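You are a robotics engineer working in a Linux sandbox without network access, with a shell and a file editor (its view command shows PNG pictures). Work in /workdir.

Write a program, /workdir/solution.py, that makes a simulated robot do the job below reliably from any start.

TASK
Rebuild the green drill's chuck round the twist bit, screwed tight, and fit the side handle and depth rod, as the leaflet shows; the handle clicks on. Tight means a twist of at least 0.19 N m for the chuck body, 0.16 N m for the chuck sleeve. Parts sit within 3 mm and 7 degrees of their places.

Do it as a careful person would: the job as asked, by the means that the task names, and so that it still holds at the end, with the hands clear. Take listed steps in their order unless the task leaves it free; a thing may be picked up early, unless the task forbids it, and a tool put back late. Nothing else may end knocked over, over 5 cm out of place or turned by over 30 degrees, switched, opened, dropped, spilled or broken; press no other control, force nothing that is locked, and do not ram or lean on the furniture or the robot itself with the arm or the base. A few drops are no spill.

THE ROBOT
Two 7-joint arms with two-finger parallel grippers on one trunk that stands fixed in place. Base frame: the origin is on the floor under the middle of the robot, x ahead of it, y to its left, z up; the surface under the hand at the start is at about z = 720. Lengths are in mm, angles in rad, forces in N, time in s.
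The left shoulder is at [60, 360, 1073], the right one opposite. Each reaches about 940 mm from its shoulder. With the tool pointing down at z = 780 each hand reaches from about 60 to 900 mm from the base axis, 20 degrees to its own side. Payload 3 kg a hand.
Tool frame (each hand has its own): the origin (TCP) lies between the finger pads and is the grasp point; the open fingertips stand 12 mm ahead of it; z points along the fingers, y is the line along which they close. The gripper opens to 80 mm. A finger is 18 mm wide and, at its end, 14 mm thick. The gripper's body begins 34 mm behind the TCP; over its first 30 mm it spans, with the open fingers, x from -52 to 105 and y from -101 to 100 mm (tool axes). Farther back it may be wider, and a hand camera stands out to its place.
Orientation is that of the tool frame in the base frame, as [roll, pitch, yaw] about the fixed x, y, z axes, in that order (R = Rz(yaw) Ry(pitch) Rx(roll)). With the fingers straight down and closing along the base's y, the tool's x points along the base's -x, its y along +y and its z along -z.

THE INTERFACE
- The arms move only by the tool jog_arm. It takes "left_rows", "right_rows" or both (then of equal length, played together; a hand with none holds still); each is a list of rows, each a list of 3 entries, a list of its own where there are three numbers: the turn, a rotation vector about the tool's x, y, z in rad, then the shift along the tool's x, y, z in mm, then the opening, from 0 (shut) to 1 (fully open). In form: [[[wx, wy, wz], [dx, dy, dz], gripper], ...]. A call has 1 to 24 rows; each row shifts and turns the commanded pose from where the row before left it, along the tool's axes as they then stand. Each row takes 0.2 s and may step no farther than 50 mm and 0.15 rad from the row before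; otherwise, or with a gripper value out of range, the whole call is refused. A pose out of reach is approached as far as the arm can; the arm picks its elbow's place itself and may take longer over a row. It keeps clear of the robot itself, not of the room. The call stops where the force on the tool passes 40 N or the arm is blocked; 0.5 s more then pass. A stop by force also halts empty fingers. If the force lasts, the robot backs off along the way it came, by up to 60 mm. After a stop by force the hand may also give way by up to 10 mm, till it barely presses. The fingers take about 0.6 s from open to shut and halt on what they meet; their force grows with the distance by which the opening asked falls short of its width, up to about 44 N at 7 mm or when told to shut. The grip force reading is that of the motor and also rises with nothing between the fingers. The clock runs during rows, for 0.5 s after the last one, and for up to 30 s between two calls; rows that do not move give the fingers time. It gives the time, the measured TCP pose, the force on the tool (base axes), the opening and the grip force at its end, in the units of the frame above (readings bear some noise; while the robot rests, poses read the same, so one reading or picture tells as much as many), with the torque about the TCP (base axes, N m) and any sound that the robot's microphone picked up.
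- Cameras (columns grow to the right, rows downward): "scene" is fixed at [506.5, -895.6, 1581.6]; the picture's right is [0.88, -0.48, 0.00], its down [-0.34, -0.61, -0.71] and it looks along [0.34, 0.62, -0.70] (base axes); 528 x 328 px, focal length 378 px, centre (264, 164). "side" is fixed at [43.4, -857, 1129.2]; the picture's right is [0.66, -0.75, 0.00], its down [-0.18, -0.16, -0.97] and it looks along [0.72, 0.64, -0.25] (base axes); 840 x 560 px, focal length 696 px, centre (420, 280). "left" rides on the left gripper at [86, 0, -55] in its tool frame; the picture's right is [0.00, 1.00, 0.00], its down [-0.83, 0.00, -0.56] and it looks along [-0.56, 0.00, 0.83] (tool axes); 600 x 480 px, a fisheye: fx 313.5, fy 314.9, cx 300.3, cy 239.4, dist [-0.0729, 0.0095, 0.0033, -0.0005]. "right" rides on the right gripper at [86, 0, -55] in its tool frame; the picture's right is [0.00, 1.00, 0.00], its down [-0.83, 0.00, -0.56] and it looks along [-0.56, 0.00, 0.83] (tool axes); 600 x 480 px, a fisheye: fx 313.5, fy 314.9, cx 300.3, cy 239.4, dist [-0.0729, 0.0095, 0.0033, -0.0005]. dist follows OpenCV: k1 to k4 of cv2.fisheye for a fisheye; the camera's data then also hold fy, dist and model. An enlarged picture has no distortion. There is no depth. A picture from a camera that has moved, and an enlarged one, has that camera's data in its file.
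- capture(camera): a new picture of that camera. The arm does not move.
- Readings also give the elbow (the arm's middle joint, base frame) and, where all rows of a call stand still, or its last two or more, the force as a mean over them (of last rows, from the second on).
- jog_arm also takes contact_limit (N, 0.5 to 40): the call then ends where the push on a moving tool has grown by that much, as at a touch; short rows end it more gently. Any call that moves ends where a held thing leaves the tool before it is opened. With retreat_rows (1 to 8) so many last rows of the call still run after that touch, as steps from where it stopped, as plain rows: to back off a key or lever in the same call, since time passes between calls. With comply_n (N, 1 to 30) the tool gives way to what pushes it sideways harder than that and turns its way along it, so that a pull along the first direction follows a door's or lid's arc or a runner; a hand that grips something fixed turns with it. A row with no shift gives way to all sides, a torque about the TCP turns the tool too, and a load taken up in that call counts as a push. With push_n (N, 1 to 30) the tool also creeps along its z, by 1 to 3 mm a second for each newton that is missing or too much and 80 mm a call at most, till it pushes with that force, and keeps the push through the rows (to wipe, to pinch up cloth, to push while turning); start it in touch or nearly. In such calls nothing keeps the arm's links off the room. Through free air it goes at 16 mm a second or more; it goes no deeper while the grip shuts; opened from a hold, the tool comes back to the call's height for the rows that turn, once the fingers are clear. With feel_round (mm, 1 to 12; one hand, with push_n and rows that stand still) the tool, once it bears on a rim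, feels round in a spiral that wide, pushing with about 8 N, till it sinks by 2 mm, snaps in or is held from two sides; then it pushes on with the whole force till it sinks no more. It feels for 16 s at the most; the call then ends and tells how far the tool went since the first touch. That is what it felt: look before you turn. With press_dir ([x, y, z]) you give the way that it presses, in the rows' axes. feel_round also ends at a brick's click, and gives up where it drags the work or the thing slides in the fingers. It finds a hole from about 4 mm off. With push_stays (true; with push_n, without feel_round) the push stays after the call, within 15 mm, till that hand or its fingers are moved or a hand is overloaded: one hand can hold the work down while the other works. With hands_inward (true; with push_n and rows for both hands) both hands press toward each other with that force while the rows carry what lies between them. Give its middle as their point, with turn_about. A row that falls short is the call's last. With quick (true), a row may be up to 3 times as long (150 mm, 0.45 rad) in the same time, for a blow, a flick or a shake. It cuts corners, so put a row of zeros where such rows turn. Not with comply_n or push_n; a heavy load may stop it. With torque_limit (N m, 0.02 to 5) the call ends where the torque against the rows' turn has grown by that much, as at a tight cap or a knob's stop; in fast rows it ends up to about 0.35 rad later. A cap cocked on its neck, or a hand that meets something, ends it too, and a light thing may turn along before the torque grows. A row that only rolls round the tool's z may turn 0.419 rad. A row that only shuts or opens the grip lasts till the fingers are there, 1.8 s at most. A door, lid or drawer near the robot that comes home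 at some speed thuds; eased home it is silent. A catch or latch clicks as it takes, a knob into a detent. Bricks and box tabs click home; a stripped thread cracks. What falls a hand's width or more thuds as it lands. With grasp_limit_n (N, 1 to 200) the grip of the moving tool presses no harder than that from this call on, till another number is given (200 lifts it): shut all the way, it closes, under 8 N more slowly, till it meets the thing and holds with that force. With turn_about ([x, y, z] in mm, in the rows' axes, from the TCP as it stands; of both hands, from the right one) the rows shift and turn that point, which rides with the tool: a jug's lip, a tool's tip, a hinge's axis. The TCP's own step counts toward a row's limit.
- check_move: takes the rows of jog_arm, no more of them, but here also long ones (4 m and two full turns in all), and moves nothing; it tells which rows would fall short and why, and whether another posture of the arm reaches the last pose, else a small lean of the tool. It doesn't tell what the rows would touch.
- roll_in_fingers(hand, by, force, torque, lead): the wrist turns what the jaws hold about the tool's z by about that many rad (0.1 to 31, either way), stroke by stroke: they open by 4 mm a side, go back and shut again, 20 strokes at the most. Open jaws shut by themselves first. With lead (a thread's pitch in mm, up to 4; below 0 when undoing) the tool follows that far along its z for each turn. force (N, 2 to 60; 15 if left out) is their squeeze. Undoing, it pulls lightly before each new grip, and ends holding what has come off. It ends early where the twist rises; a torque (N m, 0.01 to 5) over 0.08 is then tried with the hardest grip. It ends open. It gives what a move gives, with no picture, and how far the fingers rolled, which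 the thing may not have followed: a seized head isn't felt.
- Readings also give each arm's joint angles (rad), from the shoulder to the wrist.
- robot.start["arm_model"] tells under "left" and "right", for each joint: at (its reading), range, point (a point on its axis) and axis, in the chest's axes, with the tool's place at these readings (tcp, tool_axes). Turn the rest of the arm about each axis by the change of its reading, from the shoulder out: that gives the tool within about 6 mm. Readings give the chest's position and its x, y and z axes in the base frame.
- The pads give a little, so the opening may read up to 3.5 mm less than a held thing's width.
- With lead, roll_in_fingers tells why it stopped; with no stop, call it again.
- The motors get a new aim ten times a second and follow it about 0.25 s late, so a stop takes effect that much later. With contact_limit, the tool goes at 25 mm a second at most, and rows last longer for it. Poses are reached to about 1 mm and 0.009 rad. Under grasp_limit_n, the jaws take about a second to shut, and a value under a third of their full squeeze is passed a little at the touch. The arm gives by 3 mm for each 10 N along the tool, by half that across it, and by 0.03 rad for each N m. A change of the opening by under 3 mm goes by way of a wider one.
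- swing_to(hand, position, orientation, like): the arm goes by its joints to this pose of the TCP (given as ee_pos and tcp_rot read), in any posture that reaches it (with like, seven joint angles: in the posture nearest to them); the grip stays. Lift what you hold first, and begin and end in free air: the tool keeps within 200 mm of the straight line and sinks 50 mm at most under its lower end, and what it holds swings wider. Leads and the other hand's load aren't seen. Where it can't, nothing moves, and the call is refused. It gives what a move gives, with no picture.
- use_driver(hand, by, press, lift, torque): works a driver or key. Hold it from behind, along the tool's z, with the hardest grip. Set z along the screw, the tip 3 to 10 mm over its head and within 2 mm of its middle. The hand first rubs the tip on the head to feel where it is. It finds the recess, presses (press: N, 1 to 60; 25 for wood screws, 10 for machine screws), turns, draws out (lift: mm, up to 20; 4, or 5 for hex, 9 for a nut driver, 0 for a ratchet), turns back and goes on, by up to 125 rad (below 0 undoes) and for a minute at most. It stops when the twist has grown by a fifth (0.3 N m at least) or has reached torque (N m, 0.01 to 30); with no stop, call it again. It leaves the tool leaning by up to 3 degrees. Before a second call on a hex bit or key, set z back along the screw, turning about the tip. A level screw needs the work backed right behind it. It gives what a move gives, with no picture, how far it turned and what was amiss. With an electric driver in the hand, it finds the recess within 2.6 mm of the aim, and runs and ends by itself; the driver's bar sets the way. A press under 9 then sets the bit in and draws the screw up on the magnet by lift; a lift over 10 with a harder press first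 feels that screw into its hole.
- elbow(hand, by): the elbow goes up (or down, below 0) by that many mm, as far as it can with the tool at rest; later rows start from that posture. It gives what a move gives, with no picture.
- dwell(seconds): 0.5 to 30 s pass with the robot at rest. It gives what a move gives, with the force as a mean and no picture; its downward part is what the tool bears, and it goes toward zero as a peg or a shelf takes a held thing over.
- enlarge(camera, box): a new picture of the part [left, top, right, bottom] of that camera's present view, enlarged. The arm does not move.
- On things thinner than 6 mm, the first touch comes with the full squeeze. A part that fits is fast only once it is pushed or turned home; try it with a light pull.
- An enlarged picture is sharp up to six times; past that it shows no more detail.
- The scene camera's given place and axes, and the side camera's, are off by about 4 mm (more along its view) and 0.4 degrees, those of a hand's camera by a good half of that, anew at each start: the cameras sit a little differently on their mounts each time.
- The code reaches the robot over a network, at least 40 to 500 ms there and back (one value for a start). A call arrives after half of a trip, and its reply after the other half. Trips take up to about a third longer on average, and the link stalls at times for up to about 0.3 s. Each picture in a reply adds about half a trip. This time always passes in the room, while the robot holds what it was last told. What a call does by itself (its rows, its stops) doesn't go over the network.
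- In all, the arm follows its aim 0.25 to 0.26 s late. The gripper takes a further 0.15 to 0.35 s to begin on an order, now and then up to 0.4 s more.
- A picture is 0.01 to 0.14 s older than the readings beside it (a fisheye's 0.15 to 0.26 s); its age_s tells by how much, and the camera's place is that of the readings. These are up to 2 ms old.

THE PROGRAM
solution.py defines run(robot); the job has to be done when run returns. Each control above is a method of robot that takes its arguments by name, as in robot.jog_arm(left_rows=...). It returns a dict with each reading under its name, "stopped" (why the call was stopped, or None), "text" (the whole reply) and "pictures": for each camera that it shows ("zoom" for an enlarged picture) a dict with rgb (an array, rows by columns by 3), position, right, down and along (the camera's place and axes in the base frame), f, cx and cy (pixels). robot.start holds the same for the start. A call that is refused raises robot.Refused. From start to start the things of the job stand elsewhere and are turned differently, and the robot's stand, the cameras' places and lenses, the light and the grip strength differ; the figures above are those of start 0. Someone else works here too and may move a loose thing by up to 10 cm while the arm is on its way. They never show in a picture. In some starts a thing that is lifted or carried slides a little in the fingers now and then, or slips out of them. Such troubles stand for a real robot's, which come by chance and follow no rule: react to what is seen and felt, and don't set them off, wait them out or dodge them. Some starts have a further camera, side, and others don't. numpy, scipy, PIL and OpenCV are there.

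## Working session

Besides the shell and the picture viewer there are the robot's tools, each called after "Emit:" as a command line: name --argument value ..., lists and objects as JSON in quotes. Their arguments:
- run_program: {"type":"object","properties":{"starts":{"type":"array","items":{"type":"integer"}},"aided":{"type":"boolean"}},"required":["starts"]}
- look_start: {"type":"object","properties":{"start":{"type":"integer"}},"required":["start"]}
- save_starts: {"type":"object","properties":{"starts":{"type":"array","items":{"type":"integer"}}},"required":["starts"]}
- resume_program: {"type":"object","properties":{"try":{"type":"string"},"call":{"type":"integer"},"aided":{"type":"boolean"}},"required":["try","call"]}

Start 0 reads:
time: 0.0
left_ee_pos: [505.2, 212.7, 1136.9]
left_tcp_rot: [3.142, 0.0, 3.141]
left_ft_force: [0.1, -0.5, 0.6]
left_moment: [0.0, 0.02, 0.0]
left_width: 80.1
left_finger_force: 0.1
left_joint angles: [0.138, -0.283, 0.166, 2.203, 0.049, 1.218, 0.281]
left_elbow: [49.1, 344.2, 1395.5]
right_ee_pos: [576.2, -365.4, 1069.8]
right_tcp_rot: [-3.141, 0.0, -3.141]
right_ft_force: [0.4, 0.4, -0.3]
right_moment: [-0.03, 0.0, -0.04]
right_width: 80.1
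right_finger_force: 0.1
right_joint angles: [-0.017, -0.091, 0.007, 2.18, 0.0, 1.052, -0.012]
right_elbow: [114.6, -359.2, 1396.8]
chest position: [0.1, -0.1, 1073.2]
chest axes: [[1.0, 0.0004, 0.0], [-0.0004, 1.0, 0.0], [0.0, 0.0, 1.0]]
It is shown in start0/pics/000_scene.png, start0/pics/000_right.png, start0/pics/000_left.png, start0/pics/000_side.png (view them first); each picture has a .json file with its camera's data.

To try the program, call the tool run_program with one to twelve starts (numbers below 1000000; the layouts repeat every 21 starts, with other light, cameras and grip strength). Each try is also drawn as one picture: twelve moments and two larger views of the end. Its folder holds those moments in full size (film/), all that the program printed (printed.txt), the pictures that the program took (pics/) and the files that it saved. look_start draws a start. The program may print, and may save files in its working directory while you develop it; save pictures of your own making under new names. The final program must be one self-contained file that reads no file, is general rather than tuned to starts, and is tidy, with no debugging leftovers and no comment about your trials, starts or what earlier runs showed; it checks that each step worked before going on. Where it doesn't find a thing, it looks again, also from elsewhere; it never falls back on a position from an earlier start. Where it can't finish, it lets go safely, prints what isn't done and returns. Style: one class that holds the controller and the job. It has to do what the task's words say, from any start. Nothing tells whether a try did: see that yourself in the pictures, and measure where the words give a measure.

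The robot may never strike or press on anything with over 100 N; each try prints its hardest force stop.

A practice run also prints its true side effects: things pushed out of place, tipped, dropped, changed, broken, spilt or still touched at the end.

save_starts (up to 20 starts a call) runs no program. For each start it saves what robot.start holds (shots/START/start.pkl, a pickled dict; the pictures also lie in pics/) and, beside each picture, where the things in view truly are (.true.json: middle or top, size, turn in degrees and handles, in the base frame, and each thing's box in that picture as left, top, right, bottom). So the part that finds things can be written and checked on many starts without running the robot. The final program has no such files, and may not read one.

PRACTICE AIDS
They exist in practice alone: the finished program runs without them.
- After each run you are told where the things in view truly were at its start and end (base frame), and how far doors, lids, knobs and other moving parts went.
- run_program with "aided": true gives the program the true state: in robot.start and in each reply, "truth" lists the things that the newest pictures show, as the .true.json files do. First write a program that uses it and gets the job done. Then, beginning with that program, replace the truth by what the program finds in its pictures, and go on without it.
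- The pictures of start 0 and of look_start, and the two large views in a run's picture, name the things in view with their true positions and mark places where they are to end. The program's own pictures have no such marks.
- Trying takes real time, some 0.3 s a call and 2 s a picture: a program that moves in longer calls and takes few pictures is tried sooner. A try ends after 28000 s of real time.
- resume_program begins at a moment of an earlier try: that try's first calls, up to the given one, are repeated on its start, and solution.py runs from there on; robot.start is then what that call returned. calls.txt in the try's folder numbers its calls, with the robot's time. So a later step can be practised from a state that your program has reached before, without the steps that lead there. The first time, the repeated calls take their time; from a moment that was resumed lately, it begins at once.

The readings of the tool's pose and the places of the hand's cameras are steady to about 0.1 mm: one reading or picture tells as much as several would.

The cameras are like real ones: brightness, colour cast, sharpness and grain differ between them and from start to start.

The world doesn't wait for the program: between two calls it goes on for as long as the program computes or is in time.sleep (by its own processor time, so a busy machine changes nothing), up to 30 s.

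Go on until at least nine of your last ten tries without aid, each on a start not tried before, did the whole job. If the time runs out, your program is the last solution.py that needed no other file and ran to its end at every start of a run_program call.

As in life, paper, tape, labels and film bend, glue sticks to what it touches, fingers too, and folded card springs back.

```bash
cd /workdir; ls -laR . | head -50; nproc; free -g; python3 -c "import cv2, scipy, numpy; print(cv2.__version__, scipy.__version__, numpy.__version__)"; cat start0/pics/*.json
```

```text
.:
total 16
drwxr-xr-x  4 agent agent 4096 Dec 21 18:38 .
drwxr-xr-x 22 root  root  4096 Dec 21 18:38 ..
drwxr-xr-x  2 agent agent 4096 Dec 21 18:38 pics
drwxr-xr-x  3 agent agent 4096 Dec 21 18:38 start0

./pics:
total 8
drwxr-xr-x 2 agent agent 4096 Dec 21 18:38 .
drwxr-xr-x 4 agent agent 4096 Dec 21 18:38 ..

./start0:
total 12
drwxr-xr-x 3 agent agent 4096 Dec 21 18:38 .
drwxr-xr-x 4 agent agent 4096 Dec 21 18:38 ..
drwxr-xr-x 2 agent agent 4096 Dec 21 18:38 pics

./start0/pics:
total 1564
drwxr-xr-x 2 agent agent   4096 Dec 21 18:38 .
drwxr-xr-x 3 agent agent   4096 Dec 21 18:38 ..
-rw-r--r-- 1 agent agent    269 Jan  1  1970 000_left.json
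-rw-r--r-- 1 agent agent 336268 Jan  1  1970 000_left.png
-rw-r--r-- 1 agent agent    268 Jan  1  1970 000_right.json
-rw-r--r-- 1 agent agent 331024 Jan  1  1970 000_right.png
-rw-r--r-- 1 agent agent    193 Jan  1  1970 000_scene.json
-rw-r--r-- 1 agent agent 258271 Jan  1  1970 000_scene.png
-rw-r--r-- 1 agent agent    195 Jan  1  1970 000_side.json
-rw-r--r-- 1 agent agent 640762 Jan  1  1970 000_side.png
2
               total        used        free      shared  buff/cache   available
Mem:               3           0           3           0           0           3
Swap:              0           0           0
4.12.0 1.16.1 2.3.5
{"position": [418.7, 213.0, 1191.5], "right": [-0.0033, 1.0, 0.0002], "down": [0.8259, 0.0026, 0.5638], "along": [0.5638, 0.002, -0.8259], "f": 313.5, "cx": 300.3, "cy": 239.4, "fy": 314.9, "dist": [-0.0729, 0.0095, 0.0033, -0.0005], "model": "fisheye", "age_s": 0.225}{"position": [490.5, -365.3, 1125.2], "right": [-0.0037, 1.0, 0.0], "down": [0.8259, 0.0031, 0.5639], "along": [0.5639, 0.0022, -0.8259], "f": 313.5, "cx": 300.3, "cy": 239.4, "fy": 314.9, "dist": [-0.0729, 0.0095, 0.0033, -0.0005], "model": "fisheye", "age_s": 0.176}{"position": [506.5, -895.6, 1581.6], "right": [0.8756, -0.483, 0.0], "down": [-0.339, -0.6147, -0.7122], "along": [0.344, 0.6236, -0.702], "f": 377.9, "cx": 264.0, "cy": 164.0, "age_s": 0.066}{"position": [43.4, -857.0, 1129.2], "right": [0.6639, -0.7478, 0.0], "down": [-0.185, -0.1642, -0.9689], "along": [0.7246, 0.6432, -0.2474], "f": 696.0, "cx": 420.0, "cy": 280.0, "age_s": 0.108}
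```

View /workdir/start0/pics/000_scene.png

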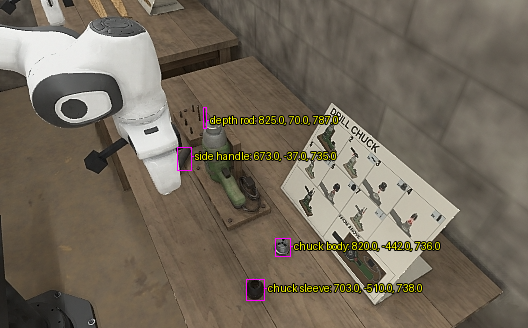

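View /workdir/start0/pics/000_right.png

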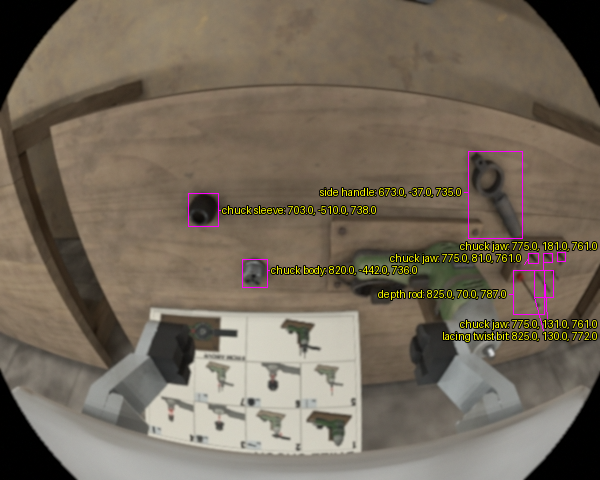

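View /workdir/start0/pics/000_left.png

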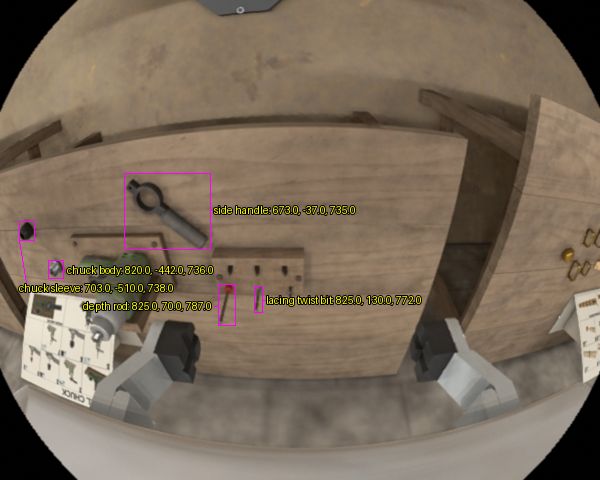

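View /workdir/start0/pics/000_side.png

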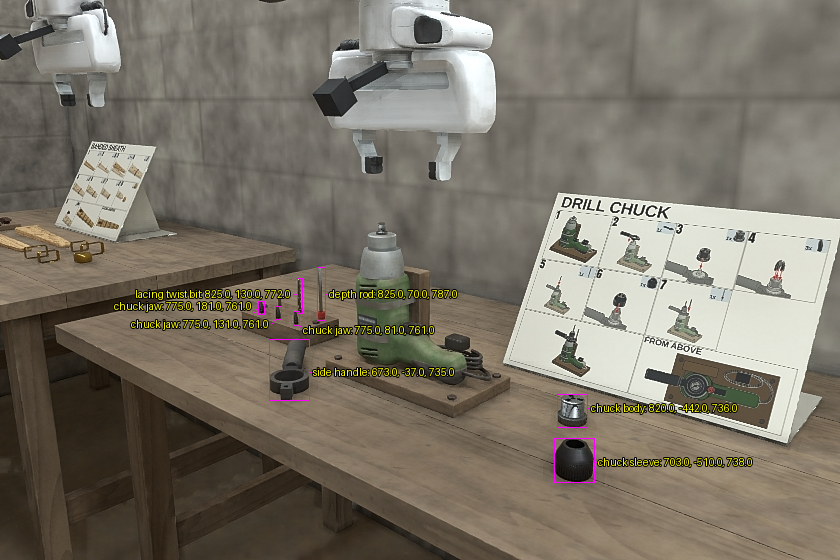

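Emit:
save_starts --starts '[0,1,2,3,4,5,6,7,8,9,10,11,12,13,14,15,16,17,18,19]'

```text
shots/0: start.pkl, pics/000_scene.true.json, pics/000_right.true.json, pics/000_left.true.json, pics/000_side.true.json
shots/1: start.pkl, pics/000_scene.true.json, pics/000_right.true.json, pics/000_left.true.json, pics/000_side.true.json
shots/2: start.pkl, pics/000_scene.true.json, pics/000_right.true.json, pics/000_left.true.json, pics/000_side.true.json
shots/3: start.pkl, pics/000_scene.true.json, pics/000_right.true.json, pics/000_left.true.json, pics/000_side.true.json
shots/4: start.pkl, pics/000_scene.true.json, pics/000_right.true.json, pics/000_left.true.json, pics/000_side.true.json
shots/5: start.pkl, pics/000_scene.true.json, pics/000_right.true.json, pics/000_left.true.json, pics/000_side.true.json
shots/6: start.pkl, pics/000_scene.true.json, pics/000_right.true.json, pics/000_left.true.json, pics/000_side.true.json
shots/7: start.pkl, pics/000_scene.true.json, pics/000_right.true.json, pics/000_left.true.json, pics/000_side.true.json
shots/8: start.pkl, pics/000_scene.true.json, pics/000_right.true.json, pics/000_left.true.json, pics/000_side.true.json
shots/9: start.pkl, pics/000_scene.true.json, pics/000_right.true.json, pics/000_left.true.json, pics/000_side.true.json
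shots/10: start.pkl, pics/000_scene.true.json, pics/000_right.true.json, pics/000_left.true.json, pics/000_side.true.json
shots/11: start.pkl, pics/000_scene.true.json, pics/000_right.true.json, pics/000_left.true.json, pics/000_side.true.json
shots/12: start.pkl, pics/000_scene.true.json, pics/000_right.true.json, pics/000_left.true.json, pics/000_side.true.json
shots/13: start.pkl, pics/000_scene.true.json, pics/000_right.true.json, pics/000_left.true.json, pics/000_side.true.json
shots/14: start.pkl, pics/000_scene.true.json, pics/000_right.true.json, pics/000_left.true.json, pics/000_side.true.json
shots/15: start.pkl, pics/000_scene.true.json, pics/000_right.true.json, pics/000_left.true.json, pics/000_side.true.json
shots/16: start.pkl, pics/000_scene.true.json, pics/000_right.true.json, pics/000_left.true.json, pics/000_side.true.json
shots/17: start.pkl, pics/000_scene.true.json, pics/000_right.true.json, pics/000_left.true.json, pics/000_side.true.json
shots/18: start.pkl, pics/000_scene.true.json, pics/000_right.true.json, pics/000_left.true.json, pics/000_side.true.json
shots/19: start.pkl, pics/000_scene.true.json, pics/000_right.true.json, pics/000_left.true.json, pics/000_side.true.json
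```

```bash
cd /workdir; cat > solution.py <<'EOF'
import numpy as np, cv2, pickle
def run(robot):
    s = robot.start
    print({k:(v if k not in ('pictures',) else list(v)) for k,v in s.items()})
    def sv(r, name):
        for k,p in r['pictures'].items():
            print(name, k, p['rgb'].shape, {a:b for a,b in p.items() if a!='rgb'})
    for i,box in enumerate([[545,205,680,295],[665,215,830,305],[525,255,660,335],[620,265,760,345],[520,320,650,400],[630,330,810,430],[340,210,440,300],[240,255,340,335],[250,330,330,410],[540,385,610,490],[320,210,520,420]]):
        r = robot.enlarge(camera='side', box=box)
        sv(r, str(i))
    print(r)
EOF
```

```text
(no output)
```

Emit:
run_program --starts '[0]' --aided true

```text
start 0: the program ran to its end; ended at 3 s after 11 calls; force stops 0; side effects: none; picture: runs/002_start0/film.png
truly, at the start (base frame, mm): chuck jaw middle [775.0, 181.0, 761.0], turned -90.0 degrees; chuck jaw middle [775.0, 131.0, 761.0], turned -90.0 degrees; chuck jaw middle [775.0, 81.0, 761.0], turned -90.0 degrees; lacing twist bit middle [825.0, 130.0, 772.0], turned -90.0 degrees; depth rod middle [825.0, 70.0, 787.0], turned -90.0 degrees; side handle middle [673.0, -37.0, 735.0], turned -134.0 degrees; chuck body middle [820.0, -442.0, 736.0], turned 166.0 degrees; chuck sleeve middle [703.0, -510.0, 738.0], turned -21.0 degrees
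truly, at the end (base frame, mm): chuck jaw middle [775.0, 181.0, 761.0], turned -90.0 degrees; chuck jaw middle [775.0, 131.0, 761.0], turned -90.0 degrees; chuck jaw middle [775.0, 81.0, 761.0], turned -90.0 degrees; lacing twist bit middle [825.0, 130.0, 772.0], turned -90.0 degrees; depth rod middle [825.0, 70.0, 787.0], turned -90.0 degrees; side handle middle [673.0, -37.0, 735.0], turned -134.0 degrees; chuck body middle [820.0, -442.0, 736.0], turned 166.0 degrees; chuck sleeve middle [703.0, -510.0, 738.0], turned -21.0 degrees
its own', '2.67 times; it has an f, cx and cy of its own': '', 'truth': [{'name': 'chuck jaw', 'centre': [775.0, 181.0, 761.0], 'size': [10.0, 6.0, 32.0], 'yaw': -90.0, 'tilt': 0, 'foot_top_z': [745.0, 777.0]}, {'name': 'chuck jaw', 'centre': [775.0, 131.0, 761.0], 'size': [10.0, 6.0, 32.0], 'yaw': -90.0, 'tilt': 0, 'foot_top_z': [745.0, 777.0]}, {'name': 'chuck jaw', 'centre': [775.0, 81.0, 761.0], 'size': [10.0, 6.0, 32.0], 'yaw': -90.0, 'tilt': 0, 'foot_top_z': [745.0, 777.0]}, {'name': 'lacing twist bit', 'centre': [825.0, 130.0, 772.0], 'size': [6.0, 6.0, 93.0], 'yaw': -90.0, 'tilt': 0, 'foot_top_z': [726.0, 819.0]}, {'name': 'depth rod', 'centre': [825.0, 70.0, 787.0], 'size': [15.0, 15.0, 125.0], 'yaw': -90.0, 'tilt': 0, 'foot_top_z': [725.0, 850.0]}, {'name': 'side handle', 'centre': [673.0, -37.0, 735.0], 'size': [186.0, 58.0, 30.0], 'yaw': -134.0, 'tilt': 0, 'foot_top_z': [720.0, 750.0]}, {'name': 'chuck body', 'centre': [820.0, -442.0, 736.0], 'size': [39.0, 39.0, 33.0], 'yaw': 166.0, 'tilt': 0, 'foot_top_z': [720.0, 753.0]}, {'name': 'chuck sleeve', 'centre': [703.0, -510.0, 738.0], 'size': [43.0, 43.0, 36.0], 'yaw': -21.0, 'tilt': 0, 'foot_top_z': [720.0, 756.0]}], 'pictures': {'zoom': {'position': array([  43.4, -857. , 1129.2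]), 'right': array([ 0.6639, -0.7478,  0.    ]), 'down': array([-0.185 , -0.1642, -0.9689]), 'along': array([ 0.7246,  0.6432, -0.2474]), 'f': 1856.0, 'cx': 420.0, 'cy': 186.7, 'age_s': 0.106, 'rgb': array([[[ 96,  95,  87],
        [ 97,  95,  87],
        [ 97,  94,  87],
        ...,
        [186, 187, 178],
        [187, 188, 179],
        [186, 188, 177]],

       [[ 96,  94,  86],
        [ 97,  94,  86],
        [ 97,  93,  86],
        ...,
        [186, 187, 178],
        [188, 188, 178],
        [188, 188, 177]],

       [[ 94,  92,  85],
        [ 96,  93,  86],
        [ 98,  93,  87],
        ...,
        [188, 188, 179],
        [188, 188, 178],
        [189, 189, 178]],

       ...,

       [[121, 108,  92],
        [121, 108,  91],
        [121, 108,  92],
        ...,
        [ 34,  36,  35],
        [ 34,  37,  36],
        [ 34,  38,  36]],

       [[118, 106,  88],
        [119, 106,  89],
        [120, 106,  90],
        ...,
        [ 40,  42,  41],
        [ 41,  43,  42],
        [ 40,  43,  43]],

       [[113, 102,  84],
        [113, 101,  84],
        [117, 103,  87],
        ...,
        [ 48,  50,  50],
        [ 48,  49,  50],
        [ 46,  49,  50]]], shape=(560, 840, 3), dtype=uint8)}}}
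```

```bash
cd /workdir; ls -R runs/002_start0 | head -60; head -c 9000 runs/002_start0/printed.txt; cat runs/002_start0/calls.txt
```

```text
runs/002_start0:
calls.txt
film
film.png
pics
printed.txt
solution.py

runs/002_start0/film:
00_0s.png
01_0s.png
02_0s.png
03_0s.png
04_0s.png
05_0s.png
06_3s.png
07_3s.png
08_3s.png
09_3s.png
10_3s.png
11_3s.png

runs/002_start0/pics:
000_left.json
000_left.png
000_right.json
000_right.png
000_scene.json
000_scene.png
000_side.json
000_side.png
001_zoom.json
001_zoom.png
002_zoom.json
002_zoom.png
003_zoom.json
003_zoom.png
004_zoom.json
004_zoom.png
005_zoom.json
005_zoom.png
006_zoom.json
006_zoom.png
007_zoom.json
007_zoom.png
008_zoom.json
008_zoom.png
009_zoom.json
009_zoom.png
010_zoom.json
010_zoom.png
011_zoom.json
011_zoom.png
{'stopped': None, 'text': 'time: 0.0\nleft_ee_pos: [505.2, 212.7, 1136.9]\nleft_tcp_rot: [3.142, 0.0, 3.141]\nleft_ft_force: [0.1, -0.5, 0.6]\nleft_moment: [0.0, 0.02, 0.0]\nleft_width: 80.1\nleft_finger_force: 0.1\nleft_joint angles: [0.138, -0.283, 0.166, 2.203, 0.049, 1.218, 0.281]\nleft_elbow: [49.1, 344.2, 1395.5]\nright_ee_pos: [576.2, -365.4, 1069.8]\nright_tcp_rot: [-3.141, 0.0, -3.141]\nright_ft_force: [0.4, 0.4, -0.3]\nright_moment: [-0.03, 0.0, -0.04]\nright_width: 80.1\nright_finger_force: 0.1\nright_joint angles: [-0.017, -0.091, 0.007, 2.18, 0.0, 1.052, -0.012]\nright_elbow: [114.6, -359.2, 1396.8]\nchest position: [0.1, -0.1, 1073.2]\nchest axes: [[1.0, 0.0004, 0.0], [-0.0004, 1.0, 0.0], [0.0, 0.0, 1.0]]', 'time': 0.0, 'left_ee_pos': [505.2, 212.7, 1136.9], 'left_tcp_rot': [3.142, 0.0, 3.141], 'left_ft_force': [0.1, -0.5, 0.6], 'left_moment': [0.0, 0.02, 0.0], 'left_width': 80.1, 'left_finger_force': 0.1, 'left_joint angles': [0.138, -0.283, 0.166, 2.203, 0.049, 1.218, 0.281], 'left_elbow':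 [49.1, 344.2, 1395.5], 'right_ee_pos': [576.2, -365.4, 1069.8], 'right_tcp_rot': [-3.141, 0.0, -3.141], 'right_ft_force': [0.4, 0.4, -0.3], 'right_moment': [-0.03, 0.0, -0.04], 'right_width': 80.1, 'right_finger_force': 0.1, 'right_joint angles': [-0.017, -0.091, 0.007, 2.18, 0.0, 1.052, -0.012], 'right_elbow': [114.6, -359.2, 1396.8], 'chest position': [0.1, -0.1, 1073.2], 'chest axes': [[1.0, 0.0004, 0.0], [-0.0004, 1.0, 0.0], [0.0, 0.0, 1.0]], 'truth': [{'name': 'chuck jaw', 'centre': [775.0, 181.0, 761.0], 'size': [10.0, 6.0, 32.0], 'yaw': -90.0, 'tilt': 0, 'foot_top_z': [745.0, 777.0]}, {'name': 'chuck jaw', 'centre': [775.0, 131.0, 761.0], 'size': [10.0, 6.0, 32.0], 'yaw': -90.0, 'tilt': 0, 'foot_top_z': [745.0, 777.0]}, {'name': 'chuck jaw', 'centre': [775.0, 81.0, 761.0], 'size': [10.0, 6.0, 32.0], 'yaw': -90.0, 'tilt': 0, 'foot_top_z': [745.0, 777.0]}, {'name': 'lacing twist bit', 'centre': [825.0, 130.0, 772.0], 'size': [6.0, 6.0, 93.0], 'yaw': -90.0, 'tilt': 0, 'foot_top_z': [726.0, 819.0]}, {'name': 'depth rod', 'centre': [825.0, 70.0, 787.0], 'size': [15.0, 15.0, 125.0], 'yaw': -90.0, 'tilt': 0, 'foot_top_z': [725.0, 850.0]}, {'name': 'side handle', 'centre': [673.0, -37.0, 735.0], 'size': [186.0, 58.0, 30.0], 'yaw': -134.0, 'tilt': 0, 'foot_top_z': [720.0, 750.0]}, {'name': 'chuck body', 'centre': [820.0, -442.0, 736.0], 'size': [39.0, 39.0, 33.0], 'yaw': 166.0, 'tilt': 0, 'foot_top_z': [720.0, 753.0]}, {'name': 'chuck sleeve', 'centre': [703.0, -510.0, 738.0], 'size': [43.0, 43.0, 36.0], 'yaw': -21.0, 'tilt': 0, 'foot_top_z': [720.0, 756.0]}], 'pictures': ['scene', 'right', 'left', 'side'], 'arm_model': {'left': {'at': [0.13753, -0.28327, 0.16546, 2.2033, 0.04887, 1.21841, 0.28013], 'range': [[-2.86234, 2.86234], [-1.72788, 1.72788], [-2.86234, 2.86234],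 [0.10472, 3.03687], [-2.86234, 2.86234], [-0.57596, 3.12414], [-3.64774, 2.07694]], 'point': [[60.0, 360.0, 0.0], [60.0, 360.0, 0.0], [-27.5, 372.1, 303.4], [48.1, 347.9, 326.2], [420.7, 236.7, 270.9], [420.7, 236.7, 270.9], [505.2, 212.4, 163.9]], 'axis': [[0.0, 0.0, -1.0], [0.1372, 0.9905, 0.0], [0.2768, -0.0383, -0.9602], [0.292, 0.9553, 0.046], [-0.902, 0.2591, 0.3452], [0.2761, 0.9611, 0.0001], [0.0001, -0.0002, 1.0]], 'slides': [False, False, False, False, False, False, False], 'tcp': [505.2, 212.4, 63.9], 'tool_axes': [[-1.0, -0.0004, 0.0001], [-0.0004, 1.0, 0.0002], [-0.0001, 0.0002, -1.0]]}, 'right': {'at': [-0.01728, -0.09058, 0.00628, 2.17939, 0.00052, 1.05296, -0.01169], 'range': [[-2.86234, 2.86234], [-1.72788, 1.72788], [-2.86234, 2.86234], [0.10472, 3.03687], [-2.86234, 2.86234], [-0.57596, 3.12414], [-3.64774, 2.07694]], 'point': [[60.0, -360.0, 0.0], [60.0, -360.0, 0.0], [31.4, -359.5, 314.7], [113.6, -360.4, 322.2], [488.0, -364.6, 203.7], [488.0, -364.6, 203.7], [576.0, -365.6, 96.7]], 'axis': [[0.0, 0.0, 1.0], [0.0173, 0.9999, 0.0], [-0.0905, 0.0016, 0.9959], [0.011, 0.9999, -0.0006], [0.8688, -0.0098, -0.4951], [0.0113, 0.9999, 0.0], [-0.0001, 0.0, -1.0]], 'slides': [False, False, False, False, False, False, False], 'tcp': [576.0, -365.6, -3.3], 'tool_axes': [[-1.0, -0.0004, 0.0001], [-0.0004, 1.0, 0.0], [-0.0001, 0.0, -1.0]]}}}
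0 zoom (560, 840, 3) {'position': array([  43.4, -857. , 1129.2]), 'right': array([ 0.6639, -0.7478,  0.    ]), 'down': array([-0.185 , -0.1642, -0.9689]), 'along': array([ 0.7246,  0.6432, -0.2474]), 'f': 4330.7, 'cx': -777.8, 'cy': 466.7, 'age_s': 0.079}
1 zoom (560, 840, 3) {'position': array([  43.4, -857. , 1129.2]), 'right': array([ 0.6639, -0.7478,  0.    ]), 'down': array([-0.185 , -0.1642, -0.9689]), 'along': array([ 0.7246,  0.6432, -0.2474]), 'f': 3543.3, 'cx': -1247.3, 'cy': 381.8, 'age_s': 0.103}
2 zoom (560, 840, 3) {'position': array([  43.4, -857. , 1129.2]), 'right': array([ 0.6639, -0.7478,  0.    ]), 'down': array([-0.185 , -0.1642, -0.9689]), 'along': array([ 0.7246,  0.6432, -0.2474]), 'f': 4330.7, 'cx': -653.3, 'cy': 186.7, 'age_s': 0.087}
3 zoom (560, 840, 3) {'position': array([  43.4, -857. , 1129.2]), 'right': array([ 0.6639, -0.7478,  0.    ]), 'down': array([-0.185 , -0.1642, -0.9689]), 'along': array([ 0.7246,  0.6432, -0.2474]), 'f': 4176.0, 'cx': -1200.0, 'cy': 130.0, 'age_s': 0.092}
4 zoom (560, 840, 3) {'position': array([  43.4, -857. , 1129.2]), 'right': array([ 0.6639, -0.7478,  0.    ]), 'down': array([-0.185 , -0.1642, -0.9689]), 'along': array([ 0.7246,  0.6432, -0.2474]), 'f': 4497.3, 'cx': -646.2, 'cy': -236.9, 'age_s': 0.096}
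5 zoom (560, 840, 3) {'position': array([  43.4, -857. , 1129.2]), 'right': array([ 0.6639, -0.7478,  0.    ]), 'down': array([-0.185 , -0.1642, -0.9689]), 'along': array([ 0.7246,  0.6432, -0.2474]), 'f': 3248.0, 'cx': -980.0, 'cy': -186.7, 'age_s': 0.054}
6 zoom (560, 840, 3) {'position': array([  43.4, -857. , 1129.2]), 'right': array([ 0.6639, -0.7478,  0.    ]), 'down': array([-0.185 , -0.1642, -0.9689]), 'along': array([ 0.7246,  0.6432, -0.2474]), 'f': 4330.7, 'cx': 606.7, 'cy': 435.6, 'age_s': 0.048}
7 zoom (560, 840, 3) {'position': array([  43.4, -857. , 1129.2]), 'right': array([ 0.6639, -0.7478,  0.    ]), 'down': array([-0.185 , -0.1642, -0.9689]), 'along': array([ 0.7246,  0.6432, -0.2474]), 'f': 4872.1, 'cx': 1330.0, 'cy': 175.0, 'age_s': 0.109}
8 zoom (560, 840, 3) {'position': array([  43.4, -857. , 1129.2]), 'right': array([ 0.6639, -0.7478,  0.    ]), 'down': array([-0.185 , -0.1642, -0.9689]), 'along': array([ 0.7246,  0.6432, -0.2474]), 'f': 4872.1, 'cx': 1330.0, 'cy': -350.0, 'age_s': 0.057}
9 zoom (560, 840, 3) {'position': array([  43.4, -857. , 1129.2]), 'right': array([ 0.6639, -0.7478,  0.    ]), 'down': array([-0.185 , -0.1642, -0.9689]), 'along': array([ 0.7246,  0.6432, -0.2474]), 'f': 3712.0, 'cx': -406.7, 'cy': -560.0, 'age_s': 0.071}
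10 zoom (560, 840, 3) {'position': array([  43.4, -857. , 1129.2]), 'right': array([ 0.6639, -0.7478,  0.    ]), 'down': array([-0.185 , -0.1642, -0.9689]), 'along': array([ 0.7246,  0.6432, -0.2474]), 'f': 1856.0, 'cx': 420.0, 'cy': 186.7, 'age_s': 0.106}
{'stopped': None, 'text': '2.67 times; it has an f, cx and cy of its own', '2.67 times; it has an f, cx and cy of its own': '', 'truth': [{'name': 'chuck jaw', 'centre': [775.0, 181.0, 761.0], 'size': [10.0, 6.0, 32.0], 'yaw': -90.0, 'tilt': 0, 'foot_top_z': [745.0, 777.0]}, {'name': 'chuck jaw', 'centre': [775.0, 131.0, 761.0], 'size': [10.0, 6.0, 32.0], 'yaw': -90.0, 'tilt': 0, 'foot_top_z': [745.0, 777.0]}, {'name': 'chuck jaw', 'centre': [775.0, 81.0, 761.0], 'size': [10.0, 6.0, 32.0], 'yaw': -90.0, 'tilt': 0, 'foot_top_z': [745.0, 777.0]}, {'name': 'lacing twist bit', 'centre': [825.0, 130.0, 772.0], 'size': [6.0, 6.0, 93.0], 'yaw': -90.0, 'tilt': 0, 'foot_top_z': [726.0, 819.0]}, {'name': 'depth rod', 'centre': [825.0, 70.0, 787.0], 'size': [15.0, 15.0, 125.0], 'yaw': -90.0, 'tilt': 0, 'foot_top_z': [725.0, 850.0]}, {'name': 'side handle', 'centre': [673.0, -37.0, 735.0], 'size': [186.0, 58.0, 30.0], 'yaw': -134.0, 'tilt': 0, 'foot_top_z': [720.0, 750.0]}, {'name': 'chuck body', 'centre': [820.0, -442.0, 736.0], 'size': [39.0, 39.0, 33.0], 'yaw': 166.0, 'tilt': 0, 'foot_top_z': [720.0, 753.0]}, {'name': 'chuck sleeve', 'centre': [703.0, -510.0, 738.0], 'size': [43.0, 43.0, 36.0], 'yaw': -21.0, 'tilt': 0, 'foot_top_z': [720.0, 756.0]}], 'pictures': {'zoom': {'position': array([  43.4, -857. , 1129.2]), 'right': array([ 0.6639, -0.7478,  0.    ]), 'down': array([-0.185 , -0.1642, -0.9689]), 'along': array([ 0.7246,  0.6432, -0.2474]), 'f': 1856.0, 'cx': 420.0, 'cy': 186.7, 'age_s': 0.106, 'rgb': array([[[ 96,  95,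  87],
        [ 97,  95,  87],
        [ 97,  94,  87],
        ...,
        [186, 187, 178],
        [187, 188, 179],
        [186, 188, 177]],

       [[ 96,  94,  86],
        [ 97,  94,  86],
        [ 97,  93,  86],
        ...,
        [186, 187, 178],
        [188, 188, 178],
        [188, 188, 177]],

       [[ 94,  92,  85],
        [ 96,  93,  86],
        [ 98,  93,  87],
        ...,
        [188, 188, 179],
       1 0.2 s enlarge
2 0.5 s enlarge
3 0.7 s enlarge
4 1.0 s enlarge
5 1.2 s enlarge
6 1.5 s enlarge
7 1.8 s enlarge
8 2.1 s enlarge
9 2.3 s enlarge
10 2.6 s enlarge
11 2.9 s enlarge
```

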